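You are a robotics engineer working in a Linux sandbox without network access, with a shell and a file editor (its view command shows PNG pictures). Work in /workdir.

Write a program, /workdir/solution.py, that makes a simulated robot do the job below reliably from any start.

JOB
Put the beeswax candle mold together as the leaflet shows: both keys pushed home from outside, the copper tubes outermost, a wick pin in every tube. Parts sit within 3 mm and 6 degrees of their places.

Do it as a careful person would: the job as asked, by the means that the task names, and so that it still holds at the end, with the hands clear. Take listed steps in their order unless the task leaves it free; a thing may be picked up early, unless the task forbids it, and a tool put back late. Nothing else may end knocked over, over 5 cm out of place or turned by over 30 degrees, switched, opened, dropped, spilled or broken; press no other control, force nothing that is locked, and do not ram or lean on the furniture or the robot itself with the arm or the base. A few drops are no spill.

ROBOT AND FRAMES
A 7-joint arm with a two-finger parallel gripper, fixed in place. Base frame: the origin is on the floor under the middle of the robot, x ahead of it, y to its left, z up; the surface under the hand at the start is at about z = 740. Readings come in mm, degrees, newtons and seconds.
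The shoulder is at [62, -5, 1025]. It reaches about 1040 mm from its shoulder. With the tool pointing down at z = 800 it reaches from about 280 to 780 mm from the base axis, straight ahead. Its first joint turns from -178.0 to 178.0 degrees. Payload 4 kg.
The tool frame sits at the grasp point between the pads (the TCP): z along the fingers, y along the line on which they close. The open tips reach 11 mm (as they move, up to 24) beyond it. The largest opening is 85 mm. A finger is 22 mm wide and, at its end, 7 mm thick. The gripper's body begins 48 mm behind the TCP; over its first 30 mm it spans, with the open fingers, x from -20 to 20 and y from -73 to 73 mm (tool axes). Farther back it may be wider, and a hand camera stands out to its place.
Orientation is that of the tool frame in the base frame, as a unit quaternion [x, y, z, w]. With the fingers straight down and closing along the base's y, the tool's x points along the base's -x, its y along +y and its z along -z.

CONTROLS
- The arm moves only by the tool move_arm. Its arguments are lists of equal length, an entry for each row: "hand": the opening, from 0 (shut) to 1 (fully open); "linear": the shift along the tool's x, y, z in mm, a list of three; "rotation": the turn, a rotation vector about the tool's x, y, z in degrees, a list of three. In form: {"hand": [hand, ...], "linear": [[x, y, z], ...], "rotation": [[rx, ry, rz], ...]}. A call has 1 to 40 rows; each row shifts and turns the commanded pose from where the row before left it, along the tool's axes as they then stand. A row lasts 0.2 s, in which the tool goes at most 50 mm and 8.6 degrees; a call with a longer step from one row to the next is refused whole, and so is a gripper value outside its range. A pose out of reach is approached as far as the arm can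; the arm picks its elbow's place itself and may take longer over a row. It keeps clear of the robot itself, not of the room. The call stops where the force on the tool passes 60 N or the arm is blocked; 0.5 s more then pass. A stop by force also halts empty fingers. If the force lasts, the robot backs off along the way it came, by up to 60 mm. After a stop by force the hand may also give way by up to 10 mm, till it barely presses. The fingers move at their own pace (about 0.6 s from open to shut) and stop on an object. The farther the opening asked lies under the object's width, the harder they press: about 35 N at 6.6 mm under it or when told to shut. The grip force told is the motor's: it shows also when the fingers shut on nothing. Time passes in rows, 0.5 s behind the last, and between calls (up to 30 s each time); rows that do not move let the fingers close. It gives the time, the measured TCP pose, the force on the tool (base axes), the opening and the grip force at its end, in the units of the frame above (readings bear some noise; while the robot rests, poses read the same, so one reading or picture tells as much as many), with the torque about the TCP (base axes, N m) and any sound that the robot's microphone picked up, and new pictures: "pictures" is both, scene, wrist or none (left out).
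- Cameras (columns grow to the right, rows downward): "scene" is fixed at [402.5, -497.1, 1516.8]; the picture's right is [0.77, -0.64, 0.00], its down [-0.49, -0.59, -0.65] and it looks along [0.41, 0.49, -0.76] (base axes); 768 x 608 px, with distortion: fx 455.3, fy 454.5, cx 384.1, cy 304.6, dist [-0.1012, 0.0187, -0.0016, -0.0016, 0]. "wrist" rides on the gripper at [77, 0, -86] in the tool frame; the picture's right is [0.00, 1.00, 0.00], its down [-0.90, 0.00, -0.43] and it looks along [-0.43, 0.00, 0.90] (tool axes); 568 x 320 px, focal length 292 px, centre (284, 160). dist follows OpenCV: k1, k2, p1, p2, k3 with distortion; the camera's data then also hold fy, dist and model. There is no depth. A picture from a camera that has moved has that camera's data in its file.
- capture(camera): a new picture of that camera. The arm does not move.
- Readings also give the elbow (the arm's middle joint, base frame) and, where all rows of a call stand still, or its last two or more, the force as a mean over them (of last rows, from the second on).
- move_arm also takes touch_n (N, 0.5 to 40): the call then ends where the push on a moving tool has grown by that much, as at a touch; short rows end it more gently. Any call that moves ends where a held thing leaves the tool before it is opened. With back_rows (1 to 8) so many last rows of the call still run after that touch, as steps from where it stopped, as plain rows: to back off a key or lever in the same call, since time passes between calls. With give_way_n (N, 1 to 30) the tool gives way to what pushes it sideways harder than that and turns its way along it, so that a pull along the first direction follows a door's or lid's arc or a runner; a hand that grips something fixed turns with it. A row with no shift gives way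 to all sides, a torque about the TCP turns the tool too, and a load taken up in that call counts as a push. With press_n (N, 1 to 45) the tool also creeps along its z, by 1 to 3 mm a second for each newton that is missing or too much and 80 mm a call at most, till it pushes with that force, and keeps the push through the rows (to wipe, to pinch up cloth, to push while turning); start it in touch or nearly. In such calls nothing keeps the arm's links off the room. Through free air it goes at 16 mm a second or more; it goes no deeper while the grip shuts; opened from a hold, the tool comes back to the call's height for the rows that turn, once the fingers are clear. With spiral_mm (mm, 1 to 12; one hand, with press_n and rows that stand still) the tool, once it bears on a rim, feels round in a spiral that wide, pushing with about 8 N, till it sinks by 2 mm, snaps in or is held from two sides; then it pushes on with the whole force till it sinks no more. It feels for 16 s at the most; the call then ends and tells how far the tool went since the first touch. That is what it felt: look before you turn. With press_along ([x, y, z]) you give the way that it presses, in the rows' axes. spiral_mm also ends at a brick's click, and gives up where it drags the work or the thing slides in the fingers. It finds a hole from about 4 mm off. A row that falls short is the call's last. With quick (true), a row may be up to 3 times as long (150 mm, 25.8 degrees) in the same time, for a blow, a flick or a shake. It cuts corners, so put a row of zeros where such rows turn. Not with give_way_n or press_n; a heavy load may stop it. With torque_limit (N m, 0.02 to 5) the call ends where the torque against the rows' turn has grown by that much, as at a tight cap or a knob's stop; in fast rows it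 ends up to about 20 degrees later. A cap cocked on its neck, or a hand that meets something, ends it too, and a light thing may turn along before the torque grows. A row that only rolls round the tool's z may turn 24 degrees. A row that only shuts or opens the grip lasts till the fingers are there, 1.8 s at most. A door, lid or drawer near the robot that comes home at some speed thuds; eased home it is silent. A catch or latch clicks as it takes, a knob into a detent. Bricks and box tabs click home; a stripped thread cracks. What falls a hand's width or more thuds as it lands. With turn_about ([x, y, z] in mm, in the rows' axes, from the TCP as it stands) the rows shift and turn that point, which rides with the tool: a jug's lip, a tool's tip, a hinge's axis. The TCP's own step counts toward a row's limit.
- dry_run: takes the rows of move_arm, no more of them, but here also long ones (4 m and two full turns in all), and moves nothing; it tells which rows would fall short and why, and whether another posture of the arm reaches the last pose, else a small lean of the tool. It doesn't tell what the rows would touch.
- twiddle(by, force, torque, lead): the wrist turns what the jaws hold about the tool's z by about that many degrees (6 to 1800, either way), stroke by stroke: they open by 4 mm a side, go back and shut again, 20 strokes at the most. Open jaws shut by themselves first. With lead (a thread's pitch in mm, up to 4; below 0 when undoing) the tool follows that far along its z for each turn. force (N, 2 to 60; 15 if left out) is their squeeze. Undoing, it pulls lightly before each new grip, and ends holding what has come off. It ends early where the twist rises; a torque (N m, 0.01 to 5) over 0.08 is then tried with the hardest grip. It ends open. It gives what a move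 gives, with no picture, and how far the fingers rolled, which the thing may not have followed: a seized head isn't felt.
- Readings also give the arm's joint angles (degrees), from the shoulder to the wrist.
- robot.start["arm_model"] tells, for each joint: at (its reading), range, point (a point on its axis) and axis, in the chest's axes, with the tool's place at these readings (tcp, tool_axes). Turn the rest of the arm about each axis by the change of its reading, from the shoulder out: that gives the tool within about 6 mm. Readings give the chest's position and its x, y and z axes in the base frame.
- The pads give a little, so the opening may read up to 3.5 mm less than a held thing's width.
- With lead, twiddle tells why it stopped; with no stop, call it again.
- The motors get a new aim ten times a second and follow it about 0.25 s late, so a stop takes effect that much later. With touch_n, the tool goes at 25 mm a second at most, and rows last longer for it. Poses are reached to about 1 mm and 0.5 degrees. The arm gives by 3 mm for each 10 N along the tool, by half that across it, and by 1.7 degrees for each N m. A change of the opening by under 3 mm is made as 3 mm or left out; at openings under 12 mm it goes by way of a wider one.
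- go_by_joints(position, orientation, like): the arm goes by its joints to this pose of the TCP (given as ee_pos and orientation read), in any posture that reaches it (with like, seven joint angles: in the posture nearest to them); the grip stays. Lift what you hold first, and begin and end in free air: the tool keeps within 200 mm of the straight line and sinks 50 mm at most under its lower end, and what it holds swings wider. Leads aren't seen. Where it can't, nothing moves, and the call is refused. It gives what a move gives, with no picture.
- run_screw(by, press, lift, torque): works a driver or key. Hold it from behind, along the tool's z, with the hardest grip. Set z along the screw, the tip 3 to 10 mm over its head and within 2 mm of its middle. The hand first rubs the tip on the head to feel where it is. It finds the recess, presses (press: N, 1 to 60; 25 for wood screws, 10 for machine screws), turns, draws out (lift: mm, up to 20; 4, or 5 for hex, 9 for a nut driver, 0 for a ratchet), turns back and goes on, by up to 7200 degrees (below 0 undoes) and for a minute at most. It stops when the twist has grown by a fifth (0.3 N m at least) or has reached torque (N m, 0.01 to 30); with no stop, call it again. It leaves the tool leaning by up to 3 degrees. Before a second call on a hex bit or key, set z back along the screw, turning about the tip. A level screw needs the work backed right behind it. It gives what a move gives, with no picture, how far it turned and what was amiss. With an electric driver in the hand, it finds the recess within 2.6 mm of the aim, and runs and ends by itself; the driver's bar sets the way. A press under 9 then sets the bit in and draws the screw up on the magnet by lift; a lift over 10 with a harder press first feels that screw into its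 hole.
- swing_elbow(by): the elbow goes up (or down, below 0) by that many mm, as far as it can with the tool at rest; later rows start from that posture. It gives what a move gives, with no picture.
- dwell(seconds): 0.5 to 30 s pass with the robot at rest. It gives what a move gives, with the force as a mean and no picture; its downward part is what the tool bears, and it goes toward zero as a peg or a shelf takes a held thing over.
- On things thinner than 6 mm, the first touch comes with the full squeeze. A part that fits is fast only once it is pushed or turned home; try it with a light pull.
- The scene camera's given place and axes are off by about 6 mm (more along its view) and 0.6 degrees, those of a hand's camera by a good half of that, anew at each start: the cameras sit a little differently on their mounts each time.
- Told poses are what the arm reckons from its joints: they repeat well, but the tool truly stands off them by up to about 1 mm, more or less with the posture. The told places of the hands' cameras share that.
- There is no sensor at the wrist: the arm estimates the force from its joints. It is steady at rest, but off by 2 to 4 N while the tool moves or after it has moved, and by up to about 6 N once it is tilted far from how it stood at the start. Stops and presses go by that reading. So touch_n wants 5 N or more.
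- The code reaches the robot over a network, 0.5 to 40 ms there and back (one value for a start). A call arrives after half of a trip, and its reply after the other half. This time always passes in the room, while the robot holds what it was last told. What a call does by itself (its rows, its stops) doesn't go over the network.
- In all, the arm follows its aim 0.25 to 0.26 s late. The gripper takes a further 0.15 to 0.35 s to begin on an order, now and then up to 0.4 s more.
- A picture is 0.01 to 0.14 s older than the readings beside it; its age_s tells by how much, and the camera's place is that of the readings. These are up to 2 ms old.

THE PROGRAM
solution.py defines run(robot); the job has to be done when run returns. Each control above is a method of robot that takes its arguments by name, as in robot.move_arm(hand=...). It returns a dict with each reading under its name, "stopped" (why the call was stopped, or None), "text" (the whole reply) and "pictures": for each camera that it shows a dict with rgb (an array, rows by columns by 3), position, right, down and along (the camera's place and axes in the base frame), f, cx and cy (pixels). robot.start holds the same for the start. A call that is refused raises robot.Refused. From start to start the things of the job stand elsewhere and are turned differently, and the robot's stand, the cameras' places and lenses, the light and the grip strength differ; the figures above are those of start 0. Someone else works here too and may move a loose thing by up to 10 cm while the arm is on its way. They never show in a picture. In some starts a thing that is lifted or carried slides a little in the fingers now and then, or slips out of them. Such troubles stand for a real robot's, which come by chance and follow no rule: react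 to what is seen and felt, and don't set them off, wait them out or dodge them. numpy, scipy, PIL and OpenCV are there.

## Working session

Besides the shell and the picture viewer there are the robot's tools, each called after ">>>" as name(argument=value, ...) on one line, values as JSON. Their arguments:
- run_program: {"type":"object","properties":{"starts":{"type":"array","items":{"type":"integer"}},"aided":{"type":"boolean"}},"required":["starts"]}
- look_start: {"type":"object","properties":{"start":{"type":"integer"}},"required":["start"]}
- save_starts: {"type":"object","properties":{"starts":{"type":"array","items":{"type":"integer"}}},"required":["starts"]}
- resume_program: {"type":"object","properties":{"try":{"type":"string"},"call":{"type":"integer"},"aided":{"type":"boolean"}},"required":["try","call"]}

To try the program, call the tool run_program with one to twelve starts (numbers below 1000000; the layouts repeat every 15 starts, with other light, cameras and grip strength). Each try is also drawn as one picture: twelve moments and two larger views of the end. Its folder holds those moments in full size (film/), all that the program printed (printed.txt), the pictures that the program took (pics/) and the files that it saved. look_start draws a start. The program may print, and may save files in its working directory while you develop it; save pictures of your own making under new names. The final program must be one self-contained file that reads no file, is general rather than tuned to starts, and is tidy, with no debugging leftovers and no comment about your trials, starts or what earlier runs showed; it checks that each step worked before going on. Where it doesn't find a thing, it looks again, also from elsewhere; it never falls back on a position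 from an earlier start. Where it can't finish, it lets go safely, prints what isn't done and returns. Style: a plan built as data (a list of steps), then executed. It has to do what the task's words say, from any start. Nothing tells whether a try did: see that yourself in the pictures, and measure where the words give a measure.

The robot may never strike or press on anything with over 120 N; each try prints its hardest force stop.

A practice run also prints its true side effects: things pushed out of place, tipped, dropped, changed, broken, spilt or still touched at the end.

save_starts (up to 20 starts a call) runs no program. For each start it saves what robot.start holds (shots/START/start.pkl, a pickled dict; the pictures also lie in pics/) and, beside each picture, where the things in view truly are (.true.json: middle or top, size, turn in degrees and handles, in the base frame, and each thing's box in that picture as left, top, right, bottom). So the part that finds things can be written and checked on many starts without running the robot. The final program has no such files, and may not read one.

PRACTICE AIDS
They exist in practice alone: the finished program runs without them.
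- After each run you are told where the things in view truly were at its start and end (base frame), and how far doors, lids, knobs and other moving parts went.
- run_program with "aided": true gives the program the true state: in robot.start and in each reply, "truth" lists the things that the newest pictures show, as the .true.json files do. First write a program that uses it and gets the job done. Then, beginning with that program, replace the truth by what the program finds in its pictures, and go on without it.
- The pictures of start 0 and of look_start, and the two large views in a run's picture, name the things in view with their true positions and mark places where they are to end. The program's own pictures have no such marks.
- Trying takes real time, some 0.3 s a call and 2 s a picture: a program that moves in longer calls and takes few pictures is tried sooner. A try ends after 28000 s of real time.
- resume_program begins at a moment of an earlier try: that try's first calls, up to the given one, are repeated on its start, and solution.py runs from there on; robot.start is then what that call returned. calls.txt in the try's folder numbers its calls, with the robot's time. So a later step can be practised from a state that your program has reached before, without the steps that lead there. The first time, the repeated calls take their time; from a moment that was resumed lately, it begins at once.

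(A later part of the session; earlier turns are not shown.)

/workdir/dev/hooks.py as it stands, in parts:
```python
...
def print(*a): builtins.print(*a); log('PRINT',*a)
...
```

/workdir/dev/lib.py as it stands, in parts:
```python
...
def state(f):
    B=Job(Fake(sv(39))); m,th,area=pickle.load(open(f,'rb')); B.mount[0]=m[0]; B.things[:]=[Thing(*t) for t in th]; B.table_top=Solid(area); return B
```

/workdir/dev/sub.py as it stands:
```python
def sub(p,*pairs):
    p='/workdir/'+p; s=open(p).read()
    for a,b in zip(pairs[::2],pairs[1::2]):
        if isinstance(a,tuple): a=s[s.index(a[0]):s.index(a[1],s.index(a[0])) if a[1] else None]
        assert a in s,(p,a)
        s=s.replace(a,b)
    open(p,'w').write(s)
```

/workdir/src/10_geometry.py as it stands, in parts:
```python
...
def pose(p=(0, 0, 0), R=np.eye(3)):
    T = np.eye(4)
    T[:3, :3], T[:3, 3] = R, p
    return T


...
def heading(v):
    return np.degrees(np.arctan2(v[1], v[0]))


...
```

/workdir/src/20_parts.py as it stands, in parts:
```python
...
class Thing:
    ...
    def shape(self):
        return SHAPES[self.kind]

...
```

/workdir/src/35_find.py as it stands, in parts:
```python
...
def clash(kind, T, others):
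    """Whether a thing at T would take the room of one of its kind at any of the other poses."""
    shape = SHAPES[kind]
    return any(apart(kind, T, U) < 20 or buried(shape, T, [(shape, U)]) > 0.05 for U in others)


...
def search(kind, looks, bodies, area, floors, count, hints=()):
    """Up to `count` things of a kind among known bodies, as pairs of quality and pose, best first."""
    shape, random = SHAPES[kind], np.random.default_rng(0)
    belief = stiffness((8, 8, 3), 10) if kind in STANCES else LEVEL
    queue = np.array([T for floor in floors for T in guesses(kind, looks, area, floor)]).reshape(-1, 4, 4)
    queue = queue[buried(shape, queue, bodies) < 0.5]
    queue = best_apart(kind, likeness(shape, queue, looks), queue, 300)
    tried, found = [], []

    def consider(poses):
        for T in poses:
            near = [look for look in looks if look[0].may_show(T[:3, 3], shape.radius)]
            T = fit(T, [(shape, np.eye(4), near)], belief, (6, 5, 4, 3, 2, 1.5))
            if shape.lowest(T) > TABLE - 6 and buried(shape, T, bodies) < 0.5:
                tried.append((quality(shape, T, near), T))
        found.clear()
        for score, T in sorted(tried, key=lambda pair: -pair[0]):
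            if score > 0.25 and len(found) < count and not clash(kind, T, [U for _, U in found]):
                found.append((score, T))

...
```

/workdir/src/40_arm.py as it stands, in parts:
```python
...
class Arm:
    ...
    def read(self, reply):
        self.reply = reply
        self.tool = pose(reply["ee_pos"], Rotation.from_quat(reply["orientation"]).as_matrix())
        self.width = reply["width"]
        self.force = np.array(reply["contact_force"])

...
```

```bash
cd /workdir; cat src/60_sight.py src/65_hand.py
```

```text
# ---------------------------------------------------------------- looking

SURVEY = [(470, 540, 22), (470, 290, 22), (470, 40, 22), (470, -230, 22),
          (580, -330, 40), (580, -60, 40), (580, 200, 40), (560, 450, 40)]  # x, y and outward lean of the tool


class Bench:
    """The robot at its table: what it knows of the things there, and how it moves and looks among them."""

    def __init__(self, robot):
        self.arm = Arm(robot)
        self.things, self.mount = [], [np.eye(4)]
        self.planner = Planner(self.arm.kinematics, self.things, TABLE)
        self.bodies = self.planner.bodies
        self.held = self.hold = self.view = self.table_top = None

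    def one(self, kind):
        return next((thing for thing in self.things if thing.kind == kind), None)

    @property
    def load(self):
        return self.held and (self.held.shape, self.hold)

    def picture(self):
        reply = self.arm.reply
        if "wrist" not in (reply.get("pictures") or {}):
            self.arm.follow([], settle=1, picture=True)
        self.view = View(self.arm.reply["pictures"]["wrist"], self.arm.tool, self.arm.width, self.mount)
        return self.view

    def go(self, T):
        """Takes the hand to a pose by a clear way and returns the picture from there."""
        self.arm.raise_elbow()
        way_points = self.planner.route(self.arm.aim, T, self.arm.width, self.bodies(self.held), self.load)
        stop = self.arm.move(*way_points, step=30 if self.held else 40, settle=2, picture=True)
        if stop:
            raise Trouble(f"the arm stopped on its way: {stop}")
        return self.picture()

    def look(self, points, distance, without=(), like=None, seen_from=(), side=None):
        return self.go(self.planner.viewpoint(
            points, distance, self.arm.aim if like is None else like, self.view, self.bodies(self.held, *without),
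            self.load, [view.camera[:3, 3] for view in seen_from], side))

    def look_round(self, thing, distance, sides):
        """Pictures of a level thing and the ground round it, from the sides at these angles to its x axis."""
        points = apply(thing.pose, thing.shape.skin[0][:60] * (1.3, 1.3, 1))
        return [self.look(points, distance, self.things, side=thing.pose[:3, :3] @ turn(Z, a) @ turn(Y, 30) @ Z)
                for a in sides]

    def overview(self):
        """Pictures of the whole table from high above."""
        poses = [pose((x, y, 1080), pointing(turn(Z, y / 20) @ turn(Y, -lean) @ -Z, y / 20)) for x, y, lean in SURVEY]
        self.arm.move(pose(np.r_[self.arm.aim[:2, 3], max(1080, self.arm.aim[2, 3])], self.arm.aim[:3, :3]))
        self.arm.unwind(poses[0])
        views = []
        for T in poses:
            self.arm.move(T, settle=2, picture=True)
            views.append(self.picture())
        return views

    def looks(self, views, *without):
        """The views with their covers, for a study of the things that are left out of these."""
        bodies, load = self.bodies(self.held, *without), None if self.held in without else self.load
        return [(view, view.cover(bodies, load)) for view in views]

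    def find(self, kind, views, area, floors, count, without=(), hints=(), anywhere=False):
        """Searches the pictures for things of a kind: anywhere, or only where no other part shows."""
        others = [thing for thing in self.things if thing is not self.held and thing not in without]
        scenery = [thing.body for thing in others if thing.kind in SCENERY]
        parts = [thing.body for thing in others if kind in STANCES and thing.kind not in CARRIERS and not anywhere]
        looks = [(view, cover * view.clear_of(scenery, 8) * view.clear_of(parts, 2))
                 for view, cover in self.looks(views, *without)]
        return search(kind, looks, [thing.body for thing in others], area, floors, count, hints)

    def take_stock(self, kinds, views):
        """Lists the things of these kinds afresh, as far as they are not part of the mold."""
        rack, known = None, list(self.things)
        self.things[:] = self.mold
        for kind in kinds:
            missing = INVENTORY[kind] - sum(thing.kind == kind for thing in self.things)
            hints = [thing.pose for thing in known if thing.kind == kind]
            hints += [rack.pose @ place for place in RACK_PLACES.get(kind, []) if rack]
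            if missing:
                found = self.find(kind, views, self.table_top, [TABLE + 4 * (kind in STANCES)], missing, hints=hints)
                self.things += [Thing(kind, T) for _, T in found]
            rack = self.one("rack")

    def survey(self):
        """Looks the whole table over."""
        views = self.overview()
        self.table_top = table_top([(view, view.cover([])) for view in views], TABLE)
        self.take_stock(("base", "leaflet"), views)
        if not self.one("base"):
            raise Trouble("the base is not to be seen")
        self.planner.table = TABLE + TALLEST
        try:
            views += self.look_round(self.one("base"), 300, (0, 90, 180, 270))
            self.fit_mold(views, 2 * (12, 10, 8, 8, 6, 6, 4, 4, 3, 3, 2, 2, 1.5, 1.5), self.mount)
            self.take_stock(LARGE, views)
            for thing in filter(None, map(self.one, CARRIERS)):
                views += self.look_round(thing, 350, (0, 90, 180, 270))
        finally:
            self.planner.table = TABLE
        self.take_stock(INVENTORY, views)

    @property
    def mold(self):
        return [thing for thing in self.things if thing.kind == "base" or thing.place is not None]

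    def move_mold(self, T):
        for thing in self.mold:
            thing.pose = flat(*T[:2, 3], TABLE + 12, heading(T[:3, 0])) @ (np.eye(4) if thing.place is None else thing.place)

    def fit_mold(self, views, reaches=(8, 6, 4, 3, 2, 1.5, 1.5), mount=None, belief=LEVEL):
        """Corrects the mold's place from its wooden parts and tells how well the pictures bear it out."""
        base = self.one("base")
        self.move_mold(base.pose)
        frame = [thing for thing in self.mold if thing.kind in ("base", "end", "top")]
        members = [(thing.shape, inv(base.pose) @ thing.pose, self.looks(views, thing)) for thing in frame]
        T = fit(base.pose, members, belief, reaches, mount)
        self.move_mold(T)
        return max(quality(shape, T @ place, looks) for shape, place, looks in members)


# ---------------------------------------------------------------- taking and setting down

TOUCH = 8.0
PUSH = 20.0
FINE = (6, 4, 3, 2, 1.5, 1.5)
SEEN = {"pin": 0.3}
RETRY_OFFSETS = [(0, 0), (0, 0), (1.2, 0), (-1.2, 0), (0, 1.2), (0, -1.2)]


def seen_enough(kind, score):
    return score > SEEN.get(kind, 0.45)


def column(centre, radius):
    return Solid(lathe((radius, 0), (radius, 2000)) + centre * (1, 1, 0))


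class Hand(Bench):
    """Finds single parts again, takes them and sets them down."""

    def study(self, thing, views, starts, belief=stiffness(3, 5)):
        """How well the pictures bear out the thing near the best of these poses, and its pose there."""
        looks = self.looks(views, thing)
        fits = [fit(T, [(thing.shape, np.eye(4), looks)], belief, FINE) for T in starts]
        return max(((quality(thing.shape, T, looks), T) for T in fits), key=lambda pair: pair[0])

    def close_looks(self, thing, count=2, further=0, like=None):
        marks, distance = apply(thing.pose, thing.shape.skin[0][:40]), max(190, 1.8 * thing.shape.radius) + further
        views, without = [], self.mold if thing.kind == "base" else [thing]
        for _ in range(count):
            views.append(self.look(marks, distance, without, like, views))
        return views

    def sighted(self, thing, views, radius, floors):
        """Whether the pictures show a loose part within a radius of where it was; notes its pose if so."""
        score, T = self.study(thing, views, [thing.pose])
        if score < 0.7 or apart(thing.kind, T, thing.pose) > 4:
            area = column(thing.pose[:3, 3], radius)
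            starts = [U for anywhere in (False, True)
                      for _, U in self.find(thing.kind, views, area, floors, 1, [thing], [T], anywhere)]
            score, T = self.study(thing, views, [T, *starts])
        self.score = score
        if seen_enough(thing.kind, score):
            thing.pose = T
        return seen_enough(thing.kind, score)

    def locate(self, thing):
        """Looks at a loose part from close by; if it has gone from there, looks round for it."""
        def close_by():
            return self.sighted(thing, self.close_looks(thing), 20, [thing.shape.lowest(thing.pose)])

        if not thing.astray and close_by():
            return
        thing.astray = False
        if not (self.sighted(thing, self.close_looks(thing, 3, 170), 170, FLOORS) and close_by()):
            self.things.remove(thing)
            raise Trouble(f"the {thing.kind} is not where it was")

    def check_mold(self, views):
        """Corrects the mold's place from these pictures; if it has gone from there, looks round for it."""
        base = self.one("base")
        before = base.pose
        if self.fit_mold(views) > 0.4:
            return
        self.move_mold(before)
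        views = self.close_looks(base, 3, 130)
        found = self.find("base", views, column(before[:3, 3], 170), [TABLE], 1, self.mold, [before])
        if found:
            self.move_mold(min((found[0][1] @ twist for twist in HALF_TURN), key=lambda T: angle(T[:3, 0], before[:3, 0])))
            self.fit_mold(views)
            self.fit_mold(self.close_looks(base))
        raise Trouble("the mold was not where it had been")

    def pick(self, thing, grasp):
        thing.pose = thing.pose @ grasp.take.twist
        tool = thing.pose @ inv(grasp.hold)
        self.arm.grip(grasp.take.opening)
        view = self.go(shifted(tool, APPROACH * backward(tool)))
        score, T = self.study(thing, [view], [thing.pose], stiffness((0.5, 0.5, 0.15), 0.5))
        if not seen_enough(thing.kind, 1.6 * score) or apart(thing.kind, T, thing.pose) > 4:
            raise Trouble(f"the {thing.kind} has moved")
        thing.pose, tool = T, T @ inv(grasp.hold)
        if self.arm.move(tool, step=6, settle=1, touch_n=TOUCH):
            raise Trouble(f"the fingers met something on their way to the {thing.kind}")
        self.arm.grip(grasp.pinch.width - 10)
        if abs(self.arm.width - grasp.pinch.width + 1) > 4:
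            raise Trouble(f"the fingers did not close on the {thing.kind}")
        self.held, self.hold, self.pinch = thing, grasp.hold, grasp.pinch
        rises = [shifted(thing.pose, by * Z) for by in range(20, 130, 10)]
        free = clearance(thing.shape, rises, self.bodies(thing), TABLE) > 12
        lifted = self.planner.within_reach(rises[np.argmax(free) if free.any() else -1] @ inv(self.hold))
        self.arm.move(shifted(self.arm.aim, 12 * Z), lifted, step=12, settle=2, picture=True)
        self.check_hold(self.picture())

    def check_hold(self, view):
        """Measures how the part sits in the fingers; a slip is believed only where it fits clearly better."""
        thing = self.held
        self.check_grip()
        pivot = view.tool @ pose(apply(self.hold, self.pinch.centre))
        member = (thing.shape, inv(pivot) @ view.tool @ self.hold, self.looks([view], thing))
        slips = np.array([pivot @ pose((x, 0, z), turn(Y, a)) for x in range(-12, 13, 3)
                          for z in range(-3, 16, 3) for a in range(-30, 31, 5)])
        likely = slips[np.argsort(-likeness(thing.shape, slips @ member[1], member[2]))[:3]]
        starts = [(pivot, (0.4, 0.15, 0.15), 0.8)] + [(T, (2, 0.3, 2), 3) for T in (pivot, *likely)]
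        fits = [fit(T, [member], stiffness(shift, (0.2, pitch, 0.2), view.tool[:3, :3]), FINE) @ member[1]
                for T, shift, pitch in starts]
        scores = [quality(thing.shape, T, member[2]) + 0.1 * (i == 0) for i, T in enumerate(fits)]
        self.scores = scores
        thing.pose = fits[np.argmax(scores)]
        self.hold = inv(view.tool) @ thing.pose

    def check_grip(self):
        if self.held and self.arm.width < self.pinch.width - 6:
            thing, self.held = self.held, None
            thing.pose, thing.astray = pose((*(self.arm.tool @ self.hold)[:2, 3], TABLE + 20)), True
            raise Trouble(f"the {thing.kind} slipped out of the fingers")

    def dock_at(self, place):
        return Berth(self.planner, self.held, place, 0.2).dock(inv(self.hold), self.pinch.width)

    def put(self, place):
        """Sets the held part in its place under a force guard, trying again a little aside if it meets a rim."""
        dock, in_mold = self.dock_at(place), place.carrier is self.one("base")

        def goal(share):
            short = unit(place.way) * dock.early
            return shifted(place.pose @ dock.twist @ inv(self.hold), short + share * (place.way - short))

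        if in_mold and self.held.shape.radius > 90:
            self.check_mold(self.close_looks(place.carrier, 1, like=goal(1)))
        view = self.go(goal(1))
        for offset in RETRY_OFFSETS:
            for _ in range(3):
                self.check_hold(view)
                self.check_carrier(place.carrier, view)
                error = difference(goal(1), self.arm.tool)
                if np.linalg.norm(error[:3]) + 100 * np.linalg.norm(error[3:]) < 3:
                    break
                dock = self.dock_at(place)
                if not dock:
                    raise Trouble(f"the {self.held.kind} has turned in the fingers")
                view = self.go(goal(1))
            inward = -unit(place.way)
            aside = place.pose[:3, :3] @ align(Z, place.entry) @ (*offset, 0)
            self.arm.move(shifted(goal(0.8), aside), shifted(goal(0), aside + inward), step=6, settle=1, touch_n=TOUCH)
            self.check_grip()
            short = (goal(0) - self.arm.tool)[:3, 3] @ inward
            self.after_insert(short, inward, goal(0))
            if short < 2.5:
                return self.release(dock.opening, place.pose @ dock.twist)
            self.arm.move(shifted(self.arm.aim, -inward * (np.linalg.norm(place.way) - dock.early - short)),
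                          step=10, settle=2, picture=True)
            view = self.picture()
        raise Trouble(f"the {self.held.kind} does not go in")

    def check_carrier(self, carrier, view):
        """Corrects the place of the mold or the rack from the picture taken just above it."""
        belief = stiffness((0.5, 0.5, 0.1), (0.05, 0.05, 0.2))
        if carrier is self.one("base"):
            before = carrier.pose
            if self.fit_mold([view], (4, 3, 2, 1.5, 1.5), belief=belief) < 0.3 and self.held.kind != "top":
                self.move_mold(before)
                self.check_mold(self.close_looks(carrier))
                raise Trouble("the mold had shifted")
        elif carrier:
            carrier.pose = self.study(carrier, [view], [carrier.pose], belief)[1]

    def after_insert(self, *a):
        pass

    def release(self, opening, T):
        self.held.pose, self.held = T, None
        self.arm.grip(opening)
        self.back_off()

    def back_off(self):
        self.arm.move(shifted(self.arm.aim, APPROACH * backward(self.arm.aim)), step=12, picture=True)
        self.picture()
```

```bash
cd /workdir; cat src/70_job.py; cat dev/hooks.py dev/x1.py dev/lib.py dev/build.sh
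```

```text
# ---------------------------------------------------------------- the job

@dataclass(eq=False)
class Step:
    """A part, its pose relative to the base, where it enters (in its own axes) and how early it may be let go."""
    name: str
    kind: str
    local: np.ndarray
    entry: np.ndarray
    early: float


PLAN = [
    Step("sealing strip", "strip", pose((0, 0, 12)), 20 * Z, 3),
    *[Step(f"end {i + 1}", "end", pose((x, 0, 61.5)), 28 * Z, 6) for i, x in enumerate((-END_X, END_X))],
    Step("top", "top", pose((0, 0, 93.5)), 50 * Z, 4),
    *[Step(f"key {i + 1}", "key", spin(Z, a) @ pose((END_X + 4, 0, 110.5)), 33 * X, 0) for i, a in enumerate((180, 0))],
    *[Step(f"tube {i + 1}", "copper" if i in (0, 5) else "pewter", pose((x, 0, 60.5)), 104 * Z, 9)
      for i, x in enumerate(TUBE_X)],
    *[Step(f"wick pin {i + 1}", "pin", pose((x, 0, 84)), 96 * Z, 6) for i, x in enumerate(TUBE_X)],
]


ATTEMPTS = 9
PARK_STANCES = {"key": [UPRIGHT, turn(Y, 90)], "end": [turn(Y, 90)], "pewter": [turn(Y, 86.5)], "copper": [turn(Y, 86.5)],
                "pin": [STANCES["pin"][1]]}


class Job(Hand):
    """Decides what to do next for a step, until its part is seen to sit in its place."""

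    def berth(self, thing, place=None):
        return Berth(self.planner, thing, place or resting(thing.pose))

    def choose(self, kind, place):
        """The handiest of the loose parts of a kind."""
        def loose():
            return [thing for thing in self.things if thing.kind == kind and thing.place is None]

        if not loose():
            self.survey()
        things = sorted(loose(), key=lambda thing: (angle(thing.pose[:3, 2], Z) // 10, np.linalg.norm(thing.pose[:2, 3])))
        if not things:
            raise Trouble(f"no {kind} is in sight")
        direct = (thing for thing in things if best_grasp(self.berth(thing), self.berth(thing, place)))
        return next(itertools.chain(direct, (thing for thing in things if best_grasp(self.berth(thing))), things))

    def stopovers(self, thing):
        """Places where a part can be set down for a new grip: holes of the rack, then free spots on the table."""
        rack = self.one("rack")
        for local in RACK_PLACES.get(thing.kind, []) if rack else []:
            if all(np.linalg.norm((other.pose - rack.pose @ local)[:3, 3]) > 30 for other in self.things):
                yield Place(rack, local, (52 if thing.kind == "pin" else 46) * Z, 12)
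        bodies = self.bodies(thing)
        for spot in self.planner.free_spots(thing, self.table_top):
            for stance, yaw in itertools.product(PARK_STANCES.get(thing.kind, [UPRIGHT]), (180, 135, 225, 90, 270, 45, 315, 0)):
                R = turn(Z, heading(spot) + yaw) @ stance
                T = pose(spot - thing.shape.lowest(pose(R=R)) * Z, R)
                if clearance(thing.shape, T, bodies, -FAR)[0] > 10 and self.table_top.distance(apply(T, thing.shape.corners)).max() < -15:
                    yield Place(None, T, 20 * R[2], 2)

    def plan(self, thing, place):
        """A grasp that takes the part to its place, or else to a stopover from which it gets there."""
        source, goal = self.berth(thing), self.berth(thing, place)
        grasp = best_grasp(source, goal)
        if grasp or not best_grasp(source):
            return grasp
        for stopover in self.stopovers(thing):
            first = best_grasp(source, self.berth(thing, stopover))
            if first and best_grasp(self.berth(thing, resting(stopover.pose)), goal):
                return first
            grasp = grasp or first
        return grasp

    def set_aside(self):
        """Puts the held part down wherever that is safe."""
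        stopover = next((place for place in self.stopovers(self.held) if self.dock_at(place)), None)
        if stopover:
            return self.put(stopover)
        spot = self.planner.free_spots(self.held, self.table_top)[0]
        T = self.arm.aim @ self.hold
        self.go(shifted(self.arm.aim, (spot - T[:3, 3]) * (1, 1, 0) + max(0, TABLE + 40 - self.held.shape.lowest(T)) * Z))
        self.arm.move(shifted(self.arm.aim, (TABLE - 5 - self.held.shape.lowest(self.arm.aim @ self.hold)) * Z), step=6, touch_n=TOUCH)
        self.held.astray = True
        self.release(self.arm.width + 14, self.arm.tool @ self.hold)

    def seated(self, thing, place):
        """Looks whether a part that was let go at its place sits there."""
        local = inv(place.carrier.pose) @ thing.pose
        views = self.close_looks(thing)
        self.check_mold(views)
        goal = place.carrier.pose @ local
        score, thing.pose = self.study(thing, views, [shifted(goal, unit(place.way) * by) for by in (0, 5, 11)])
        error = difference(thing.pose, goal)
        tilt = angle(thing.pose[:3, 2], goal[:3, 2]) if thing.kind in ROUND else np.degrees(np.linalg.norm(error[3:]))
        self.verdict = score, error[:3].round(1), round(tilt, 1)
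        if seen_enough(thing.kind, score) and np.linalg.norm(error[:3]) < 2.4 and tilt < 5:
            thing.place, thing.pose = local, goal
        return thing.place is not None

    def assemble(self, step):
        place, thing, target = Place(self.one("base"), step.local, step.entry, step.early), None, None
        for _ in range(ATTEMPTS):
            try:
                if not self.held:
                    thing = thing if thing in self.things else self.choose(step.kind, place)
                    self.locate(thing)
                    grasp = self.plan(thing, place)
                    if not grasp:
                        self.shove(thing)
                        continue
                    target = grasp.place
                    self.pick(thing, grasp)
                target = place if self.dock_at(place) else target
                if not self.dock_at(target):
                    self.set_aside()
                    continue
                self.put(target)
                if target is place and self.seated(thing, place):
                    return True
            except Trouble as trouble:
                print(f"{step.name}: {trouble}")
                self.recover()
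        return False

    def shove(self, thing):
        raise Trouble("no grasp")

    def recover(self):
        try:
            self.check_grip()
        except Trouble as trouble:
            print(trouble)
        if not self.held:
            self.arm.grip(max(self.arm.opening, self.arm.width + 7))
        self.back_off()


def run(robot):
    job = Job(robot)
    job.survey()
    for step in PLAN:
        if not job.assemble(step):
            print("not done:", step.name)
            return


# ---- dev hooks
import time,pickle,builtins,traceback,os
np.set_printoptions(precision=1,suppress=True,linewidth=200)
_T0=time.time(); _J=[None]; _N=[0]
def log(*a):
    j=_J[0]; pre=f'[{_N[0]:3d} {j.arm.reply["t"]:5.0f} {time.time()-_T0:4.0f}]' if j else ''
    with open('log.txt','a') as f: builtins.print(pre,*a,file=f)
def print(*a): builtins.print(*a); log('PRINT',*a)
def dd(A,B,R=np.eye(3)): d=difference(A,B); return f'{R.T@d[:3]} {np.degrees(R.T@d[3:])}'
def _overlay(v,bodies,name):
    im=cv2.resize(v.rgb,None,fx=2,fy=2,interpolation=cv2.INTER_CUBIC)
    for k,(sh,T) in enumerate(bodies):
        for u in (v.edges(sh,T,v.cover([b for j,b in enumerate(bodies) if j!=k]))[1]+.5)*2-.5: cv2.circle(im,(int(round(u[0])),int(round(u[1]))),1,(0,255,255),-1)
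    cv2.imwrite(f'o{_N[0]:03d}_{name}.jpg',im[...,::-1])
def _wrap(cls,name,after=None,before=None):
    f=getattr(cls,name)
    def g(self,*a,**k):
        pre=before(self,*a,**k) if before else None
        r=f(self,*a,**k)
        if after: after(self,r,pre,*a,**k)
        return r
    setattr(cls,name,g)
def _read(self,r,pre,reply):
    if reply is not self.robot.start: _N[0]+=1
    t=reply.get('text','')
    if reply.get('stopped') or 'out of reach' in t or 'sound' in t.lower():
        log('   reply',reply.get('stopped'),'|',' '.join(l for l in t.split('\n') if 'out of reach' in l or 'sound' in l.lower())[:160],'F',self.force,'w',self.width)
_wrap(Arm,'read',_read)
_wrap(Bench,'__init__',lambda self,r,p,*a:_J.__setitem__(0,self))
def _state(self,name): pickle.dump((self.mount,[(t.kind,t.pose,t.place) for t in self.things],self.table_top.corners),open(f's{_N[0]:03d}_{name}.pkl','wb'))
_wrap(Bench,'survey',lambda self,*a:(log('survey',dd(self.mount[0],np.eye(4)),{k:sum(t.kind==k for t in self.things) for k in INVENTORY if sum(t.kind==k for t in self.things)!=INVENTORY[k]}),_state(self,'survey')))
_wrap(Hand,'locate',lambda self,r,pre,th,*a,**k:log('locate',th.kind,th.pose[:3,3],'up',(100*th.pose[:3,2]).round(),'moved',round(float(apart(th.kind,th.pose,pre)),1),'q',round(self.score,2)),lambda self,th,*a,**k:th.pose)
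_wrap(Hand,'study',lambda self,r,pre,th,*a,**k:log('  study',th.kind,round(r[0],2),dd(r[1],th.pose)))
_wrap(Job,'seated',lambda self,r,*a:log('SEATED' if r else 'NOT SEATED',*self.verdict))
def _ch(self,r,pre,view): log('  hold',[int(100*q) for q in self.scores],dd(self.hold,pre),'w',self.arm.width); _overlay(view,[self.held.body]+[t.body for t in self.mold if t.kind in('base','top','end')],'hold')
_wrap(Hand,'check_hold',_ch,lambda self,v:self.hold)
_wrap(Bench,'fit_mold',lambda self,r,pre,*a,**k:log('  mold',round(r,2),dd(self.one('base').pose,pre,pre[:3,:3])),lambda self,*a,**k:self.one('base').pose)
def _pk(self,th,g):
    a=th.pose@g.take.twist@inv(g.hold); K=self.arm.kinematics
    log(f'pick {th.kind} cost {g.cost:.1f} at {g.pinch.centre} w{g.pinch.width} tilt {angle(a[:3,2],-Z):.0f} open {g.take.opening:.0f} room {K.room(a):.0f} to',g.place.carrier and g.place.carrier.kind,g.place.pose[:3,3])
def _pt(self,pl):
    d=self.dock_at(pl); a=pl.pose@d.twist@inv(self.hold); K=self.arm.kinematics
    log(f'put cost {d.cost:.1f} tilt {angle(a[:3,2],-Z):.0f} open {d.opening:.0f} early {d.early} room {K.room(a):.0f} on',pl.carrier and pl.carrier.kind)
_wrap(Hand,'put',None,_pt)
_wrap(Hand,'after_insert',lambda self,r,pre,short,inward,goal:log('  insert short',round(short,1),'F',self.arm.force,dd(self.arm.tool,goal,goal[:3,:3])))
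_wrap(Hand,'pick',None,_pk)
_wrap(Job,'assemble',None,lambda self,step:(log('=====',step.name),_state(self,step.name.replace(' ',''))))
if os.path.exists('/workdir/dev/resume.txt'):
    _sv=Bench.survey
    def _resumed(self):
        Bench.survey=_sv; m,th,area=pickle.load(open(open('/workdir/dev/resume.txt').read().strip(),'rb'))
        self.mount[0]=m[0]; self.things[:]=[Thing(*t) for t in th]; self.table_top=Solid(area); self.picture()
        for s in list(PLAN):
            for t in self.things:
                if t.place is not None and t.kind==s.kind and np.linalg.norm((t.place-s.local)[:3,3])<3: t.place[:3,3]=s.local[:3,3]; PLAN.remove(s)
        self.move_mold(self.one('base').pose)
    Bench.survey=_resumed
PLAN[:]=[s for s in PLAN if s.name not in('tube 3','tube 4','tube 5','tube 6') and not(s.kind=='pin' and s.name[-1]>'2')]
def _probe(self,short,inward,goal):
    a=self.arm
    def st(tag): log('   ',tag,'depth',round((a.tool-goal)[:3,3]@inward,2),'F',round(-a.force@inward,1),a.force,'lat',dd(a.tool,goal,goal[:3,:3]))
    st('first')
    for i in range(6):
        a.follow([shifted(a.aim,inward*(1.5 if self.held.kind=='key' else 3))],settle=2); st('push')
        if -a.force@inward>14 or (self.held.kind=='key' and i>1): break
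    back=a.aim
    if self.held.kind!='key':
        for i in range(3): a.follow([shifted(a.aim,-inward*4)],settle=2); st('pull')
        a.move(shifted(back,-4*inward),step=3,settle=2); st('again')
Hand.after_insert=_probe
import glob,pickle,sys,time,os
from PIL import Image
for _f in sorted(glob.glob('/workdir/src/*.py')): exec(compile(open(_f).read(),_f,'exec'))
np.set_printoptions(precision=2,suppress=True,linewidth=170)
def sv(s): return pickle.load(open(sorted(glob.glob(f'/workdir/runs/*_start{s}/survey.pkl'))[-1],'rb'))
def mkview(r,mount,cam='wrist'):
    return View(r['pictures'][cam],pose(r['ee_pos'],Rotation.from_quat(r['orientation']).as_matrix()),r['width'],mount)
def save(ims,f='/workdir/v/a.png',cols=2):
    h=max(i.shape[0] for i in ims);w=max(i.shape[1] for i in ims); M=np.zeros((h*((len(ims)+cols-1)//cols),w*cols,3),np.uint8)
    for k,i in enumerate(ims): M[k//cols*h:k//cols*h+i.shape[0],k%cols*w:k%cols*w+i.shape[1]]=i
    Image.fromarray(M).save(f)
def overlay(v,bodies,scale=2,crop=None,fingers=False,free=False):
    im=cv2.resize(v.rgb,None,fx=scale,fy=scale,interpolation=cv2.INTER_CUBIC)
    for k,(sh,T) in enumerate(bodies):
        cov=np.full(v.rgb.shape[:2],FAR) if free else v.cover([b for j,b in enumerate(bodies) if j!=k])
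        for u in (v.edges(sh,T,cov)[1]+.5)*scale-.5:
            if np.abs(u).max()<5000: cv2.circle(im,(int(round(u[0])),int(round(u[1]))),1 if scale>1.6 else 0,(0,255,255),-1)
    if fingers:
        m=cv2.resize((v.render([(finger_shape(round(v.width)),v.tool)])<FAR).astype(np.uint8),None,fx=scale,fy=scale)
        im[cv2.morphologyEx(m,cv2.MORPH_GRADIENT,np.ones((2,2)))>0]=(255,0,255)
    if crop is not None: im=im[int(crop[1]*scale):int(crop[3]*scale),int(crop[0]*scale):int(crop[2]*scale)]
    return im
GOOD=[15,16,19,20,21,22,23,24,25,26,27,28,29]
KIND={'mold base':'base','sealing strip':'strip','mold end':'end','mold top':'top','locking key':'key','pewter tube':'pewter','copper tube':'copper','wick pin':'pin'}
def truths(replies):
    out=[]
    for r in replies:
        for t in r.get('truth') or []:
            if t['name'] in KIND and not any(o['name']==t['name'] and np.linalg.norm(np.subtract(o['centre'],t['centre']))<8 for o in out): out.append(t)
    return out
def true_bodies(tr):
    """rough poses from truth lists: [(kind,T,exact)]"""
    out=[]
    for t in tr:
        k=KIND[t['name']]; T=flat(*t['centre'],t['yaw']); out.append((k,T,t['tilt']))
    e=[T for k,T,_ in out if k=='end']
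    if len(e)==2:
        yaw=heading(e[0][:3,0])+90; c=(e[0][:3,3]+e[1][:3,3])/2-turn(Z,yaw)@[45,-72,0]; out.append(('tray',flat(c[0],c[1],740,yaw),0))
    p=np.array([T[:3,3] for k,T,_ in out if k=='pin'])
    if len(p)>=4:
        p=p[np.argsort(p[:,0])]; near=p[:3]; near=near[np.argsort(near[:,1])]; yaw=heading(near[2]-near[0])-90
        c=near.mean(0)-turn(Z,yaw)@[40,0,0]; out.append(('rack',flat(c[0],c[1],740,yaw),0))
    return out
class Fake:
    def __init__(s,d): s.start=d[0]
def state(f):
    B=Job(Fake(sv(39))); m,th,area=pickle.load(open(f,'rb')); B.mount[0]=m[0]; B.things[:]=[Thing(*t) for t in th]; B.table_top=Solid(area); return B
#!/bin/sh
# build.sh [extra dev files] -> solution.py
cd /workdir; cat src/*.py "$@" > solution.py
```

```bash
cd /workdir; ls runs/013_start39 runs/013_start39/pics | head -80; cat runs/013_start39/printed.txt | head; cat > dev/t11.py <<'E'
exec(open('dev/lib.py').read())
B=state('runs/011_start39/s136_key1.pkl')
for t in B.things: print(t.kind,t.pose[:3,3],round(heading(t.pose[:3,0])),t.pose[:3,2],t.place is not None)
E
python dev/t11.py
```

```text
runs/013_start39:
calls.txt
film
film.png
log.txt
pics
printed.txt
s000_key1.pkl
solution.py

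runs/013_start39/pics:
164_wrist.json
164_wrist.png
165_wrist.json
165_wrist.png
166_wrist.json
166_wrist.png
168_wrist.json
168_wrist.png
170_wrist.json
170_wrist.png
172_wrist.json
172_wrist.png
173_wrist.json
173_wrist.png
174_wrist.json
174_wrist.png
175_wrist.json
175_wrist.png
176_wrist.json
176_wrist.png
177_wrist.json
177_wrist.png
179_wrist.json
179_wrist.png
181_wrist.json
181_wrist.png
182_wrist.json
182_wrist.png
183_wrist.json
183_wrist.png
185_wrist.json
185_wrist.png
186_wrist.json
186_wrist.png
187_wrist.json
187_wrist.png
190_wrist.json
190_wrist.png
191_wrist.json
191_wrist.png
192_wrist.json
192_wrist.png
194_wrist.json
194_wrist.png
195_wrist.json
195_wrist.png
196_wrist.json
196_wrist.png
198_wrist.json
198_wrist.png
199_wrist.json
199_wrist.png
201_wrist.json
201_wrist.png
203_wrist.json
203_wrist.png
204_wrist.json
204_wrist.png
205_wrist.json
205_wrist.png
207_wrist.json
207_wrist.png
208_wrist.json
208_wrist.png
209_wrist.json
209_wrist.png
212_wrist.json
212_wrist.png
key 1: the key has moved
key 1: no grasp
key 1: no grasp
key 1: no grasp
key 1: no grasp
key 1: no grasp
key 1: no grasp
key 1: no grasp
key 1: no grasp
not done: key 1
base [605.55  75.05 752.  ] 5 [0. 0. 1.] False
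leaflet [927.33 -45.52 740.08] -2 [-0. -0.  1.] False
pan [884.91 415.17 739.95] 0 [0. 0. 1.] False
rack [ 602.58 -292.56  739.61] 1 [ 0.   -0.01  1.  ] False
top [605.55  75.05 847.  ] 5 [0. 0. 1.] True
end [723.11  85.24 815.  ] 5 [0. 0. 1.] True
end [487.99  64.86 815.  ] 5 [0. 0. 1.] True
strip [605.55  75.05 766.  ] 5 [0. 0. 1.] True
tray [585.23 334.77 738.84] 0 [-0. -0.  1.] False
pin [ 642.86 -223.27  804.1 ] 1 [ 0.02 -0.03  1.  ] False
pin [ 643.32 -293.43  803.82] 1 [ 0.01 -0.03  1.  ] False
pin [ 648.15 -363.96  803.03] 0 [-0.06 -0.01  1.  ] False
pin [ 710.84 -292.37  804.11] 0 [-0.02 -0.02  1.  ] False
pin [ 710.57 -362.64  803.43] 2 [-0.01 -0.01  1.  ] False
pin [ 708.28 -221.52  804.39] -2 [-0.02 -0.04  1.  ] False
pewter [ 613.15 -343.6   798.31] 16 [0.41 0.09 0.91] False
pewter [ 562.63 -293.34  801.93] 0 [ 0.01 -0.    1.  ] False
pewter [ 478.82 -159.26  751.73] 28 [0.71 0.71 0.06] False
pewter [ 943.3  -652.33  801.67] 14 [-0.29 -0.36  0.89] False
copper [ 497.7  -294.84  801.91] -3 [0.01 0.01 1.  ] False
copper [ 626.95 -160.01  751.23] 89 [-0.92  0.39  0.07] False
key [489.15 272.92 757.48] 23 [-0.   -0.01  1.  ] False
key [555.34 190.32 749.04] -32 [0.02 0.02 1.  ] False
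```

```bash
cd /workdir; python - <<'E'
exec(open('dev/sub.py').read())
sub('src/35_find.py','''    tried, found = [], []
''','''    taken = [T for other, T in bodies if other.radius == shape.radius]
    tried, found = [], []
''','''not clash(kind, T, [U for _, U in found]):''','''not clash(kind, T, taken + [U for _, U in found]):''')
E
sh dev/build.sh dev/hooks.py dev/x1.py; cat dev/resume.txt
```

```text
/workdir/runs/011_start39/s136_key1.pkl
```

>>> resume_program(try="011_start39", call=136)

```text
start 39: the program ran to its end; ended at 453 s after 66 calls; force stops 0; side effects: mold key1 is still touched; mold key0 does not stay where it was left; mold end0 does not stay where it was left; picture: runs/014_start39/film.png
truly, at the start (base frame, mm): mold base middle [603.0, 75.0, 752.0], turned -175.0 degrees; sealing strip middle [625.0, 327.0, 758.0], turned 0.0 degrees; mold end middle [580.0, 263.0, 816.0], turned -90.0 degrees; locking key middle [489.0, 273.0, 758.0], turned 23.0 degrees; mold end middle [680.0, 263.0, 816.0], turned -90.0 degrees; locking key middle [556.0, 190.0, 750.0], turned -32.0 degrees; mold top middle [585.0, 402.0, 764.0], turned 0.0 degrees; copper tube middle [497.0, -295.0, 802.0], turned -89.0 degrees; wick pin middle [643.0, -224.0, 803.0], turned -89.0 degrees; pewter tube middle [479.0, -160.0, 751.0], turned 135.0 degrees; wick pin middle [643.0, -294.0, 803.0], turned -89.0 degrees; pewter tube middle [790.0, -349.0, 751.0], turned -142.0 degrees; wick pin middle [644.0, -364.0, 803.0], turned -89.0 degrees; pewter tube middle [562.0, -294.0, 802.0], turned -89.0 degrees; wick pin middle [707.0, -223.0, 803.0], turned -89.0 degrees; pewter tube middle [613.0, -344.0, 799.0], turned -155.0 degrees
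truly, at the end (base frame, mm): mold base middle [604.0, 75.0, 752.0], turned -175.0 degrees; sealing strip middle [605.0, 75.0, 764.0], turned 5.0 degrees; mold end middle [510.0, 62.0, 860.0], turned 5.0 degrees; locking key middle [506.0, 61.0, 911.0], turned -175.0 degrees; mold end middle [745.0, 86.0, 860.0], turned 6.0 degrees; locking key middle [759.0, 87.0, 910.0], turned 4.0 degrees; mold top middle [629.0, 74.0, 893.0], turned 6.0 degrees; copper tube middle [497.0, -295.0, 802.0], turned -89.0 degrees; wick pin middle [643.0, -224.0, 803.0], turned -89.0 degrees; pewter tube middle [479.0, -160.0, 751.0], turned 135.0 degrees; wick pin middle [643.0, -294.0, 803.0], turned -89.0 degrees; pewter tube middle [790.0, -349.0, 751.0], turned -142.0 degrees; pewter tube middle [562.0, -294.0, 802.0], turned -89.0 degrees; wick pin middle [707.0, -223.0, 803.0], turned -89.0 degrees; pewter tube middle [613.0, -344.0, 799.0], turned -155.0 degrees; wick pin middle [709.0, -293.0, 803.0], turned -89.0 degrees
key 1: the key has moved
key 2: the arm stopped on its way: fell short
key 2: the arm stopped on its way: fell short
key 2: the arm stopped on its way: fell short
key 2: the arm stopped on its way: fell short
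key 2: the arm stopped on its way: fell short
key 2: the arm stopped on its way: fell short
key 2: the arm stopped on its way: fell short
key 2: the arm stopped on its way: fell short
not done: key 2
```

```bash
cd /workdir; cut -c1-220 runs/014_start39/log.txt
```

```text
[  0   306    2] ===== key 1
[  2   312    8]   study key 0.77 [0.3 0.3 0.7] [-0.8 -0.5 -0.3]
[  2   312    8] locate key [489.5 273.2 758.2] up [ -1.   1. 100.] moved 1.0 q 0.77
[  2   312    8] pick key cost 1.3 at (16.5, 0, 0) w18 tilt 1 open 38 room 2 to base [484.   64.5 862.5]
[  4   318   14]   study key 0.0 [0. 0. 0.] [ 0. -0. -0.]
[  4   318   14] PRINT key 1: the key has moved
[  8   326   21]   study key 0.0 [ 0.1 -0.6  0.3] [-0.3  0.5  1.2]
[  8   326   21]   study key 0.0 [ 0.1 -0.6  0.4] [-0.4  0.8  1.4]
[ 11   335   28]   study key 0.0 [ 0.6 -0.   0. ] [-0.  -0.   0.2]
[ 11   335   33]   study key 0.79 [59.5 67.2 -0.7] [1.  0.1 2.4]
[ 13   347   42]   study key 0.75 [0.3 0.8 1.1] [-0.8 -0.6  0.4]
[ 13   347   42] locate key [549.3 341.2 758.6] up [ -2.   0. 100.] moved 91.6 q 0.75
[ 13   347   42] pick key cost 1.3 at (16.5, 0, 0) w18 tilt 1 open 38 room 2 to base [484.   64.5 862.5]
[ 15   353   47]   study key 0.63 [-0.4 -0.1 -0. ] [-0.   0.1 -0.2]
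[ 18   358   52]   hold [47, 66, 62, 66, 64] [-1.2  1.   1.7] [0.  1.  0.2] w 18.0
[ 18   358   52] put cost 0.4 tilt 1 open 38 early 0 room 33 on base
[ 19   366   64]   hold [49, 37, 37, 39, 36] [-0.2 -0.3 -0. ] [ 0.   0.1 -0.2] w 18.0
[ 19   366   64]   mold 0.66 [-0.1 -0.   0. ] [0. 0. 0.]
[ 20   369   69]     first depth 0.93 F -0.2 [ 0.1  0.6 -0.6] lat [0.9 0.4 0.6] [ 0.2  0.  -0.1]
[ 21   370   71]     push depth 2.19 F 0.1 [-0.1  0.5 -0.3] lat [ 2.2 -0.2  0.3] [ 0.2  0.2 -0.1]
[ 22   371   72]     push depth 3.47 F -0.7 [ 0.6  1.  -0.1] lat [3.5 0.2 0.3] [ 0.2  0.2 -0.1]
[ 23   372   74]     push depth 5.39 F 0.4 [-0.4  0.5  0.9] lat [ 5.4 -0.1  0. ] [ 0.2  0.  -0.1]
[ 27   380   81]   mold 0.73 [-1.   0.1  0. ] [ 0.   0.  -0.1]
[ 27   380   82]   study key 0.75 [-2.8 -0.   0.4] [0.4 0.3 0.1]
[ 27   380   82] SEATED 0.7521357406279722 [-1.8 -0.3  0.4] 0.6
[ 27   380   82] ===== key 2
[ 29   386   88]   study key 0.77 [-0.8 -0.   0.7] [ 2.2 -1.6  0.6]
[ 29   386   88] locate key [554.5 190.3 749.7] up [ -1.  -2. 100.] moved 1.8 q 0.77
[ 29   386   88] pick key cost 2.1 at (20, 0, 0) w18 tilt 15 open 38 room 16 to base [726.   85.3 862.5]
[ 31   390   91]   study key 0.69 [ 0.2  0.1 -0. ] [-0.1  0.   0. ]
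[ 34   395   96]   hold [55, 50, 49, 50, 49] [0.  0.1 0.1] [ 0.   0.2 -0.1] w 18.0
[ 34   395   96] put cost 0.5 tilt 15 open 38 early 0 room 39 on base
[ 35   400  101]   hold [66, 56, 60, 56, 55] [ 0.  -0.1 -0. ] [-0.  -0.1  0.1] w 18.0
[ 35   400  101]   mold 0.4 [0.1 0.2 0. ] [0.  0.  0.1]
[ 36   402  105]     first depth 0.65 F 1.8 [1.8 0.2 1.1] lat [-0.3 -0.5 -1.2] [0.1 0.1 0. ]
[ 37   403  107]     push depth 1.74 F 2.3 [2.3 0.1 1.5] lat [-1.5 -0.5 -1.3] [0.1 0.1 0. ]
[ 38   404  109]     push depth 3.68 F 2.2 [ 2.2 -0.1  2.1] lat [-3.3 -0.2 -1.9] [0.1 0.1 0. ]
[ 39   406  110]     push depth 5.16 F 1.8 [ 1.8 -0.2  1.7] lat [-4.7 -0.5 -2.4] [0.1 0.1 0. ]
[ 43   413  119]   mold 0.79 [-0.9  0.2  0. ] [0. 0. 0.]
[ 43   413  119]   study key 0.8 [ 1.9  0.3 -0.6] [ 0.1  0.1 -0.7]
[ 43   413  119] NOT SEATED 0.799507762151628 [ 2.8  0.2 -0.6] 0.8
[ 45   418  124]   study key 0.73 [ 0.1 -0.2  0.4] [-0.6 -0.2 -0.2]
[ 45   418  124] locate key [728.1  85.6 862.3] up [ -0.   1. 100.] moved 0.7 q 0.73
[ 45   418  124] pick key cost 1.5 at (20, 0, 0) w18 tilt 15 open 38 room 39 to base [725.2  85.7 862.5]
[ 47   421  127]   study key 0.69 [-0.1  0.2 -0. ] [0.  0.  0.2]
[ 50   427  134]   hold [41, 34, 17, 26, 34] [ 0.   0.  -0.1] [ 0.  -0.3 -0. ] w 18.0
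[ 50   427  134] put cost 0.5 tilt 15 open 38 early 0 room 38 on base
[ 51   429  138] PRINT key 2: the arm stopped on its way: fell short
[ 52   431  142] put cost 0.5 tilt 15 open 38 early 0 room 38 on base
[ 53   432  145] PRINT key 2: the arm stopped on its way: fell short
[ 54   434  148] put cost 0.5 tilt 15 open 38 early 0 room 38 on base
[ 55   436  151] PRINT key 2: the arm stopped on its way: fell short
[ 56   437  154] put cost 0.5 tilt 15 open 38 early 0 room 38 on base
[ 57   439  157] PRINT key 2: the arm stopped on its way: fell short
[ 58   440  161] put cost 0.5 tilt 15 open 38 early 0 room 38 on base
[ 59   442  164] PRINT key 2: the arm stopped on its way: fell short
[ 60   443  167] put cost 0.5 tilt 15 open 38 early 0 room 38 on base
[ 61   445  170] PRINT key 2: the arm stopped on its way: fell short
[ 62   446  172] put cost 0.5 tilt 15 open 38 early 0 room 38 on base
[ 63   448  176] PRINT key 2: the arm stopped on its way: fell short
[ 64   450  179] put cost 0.5 tilt 15 open 38 early 0 room 38 on base
[ 65   451  182] PRINT key 2: the arm stopped on its way: fell short
[ 66   453  185] PRINT not done: key 2
```

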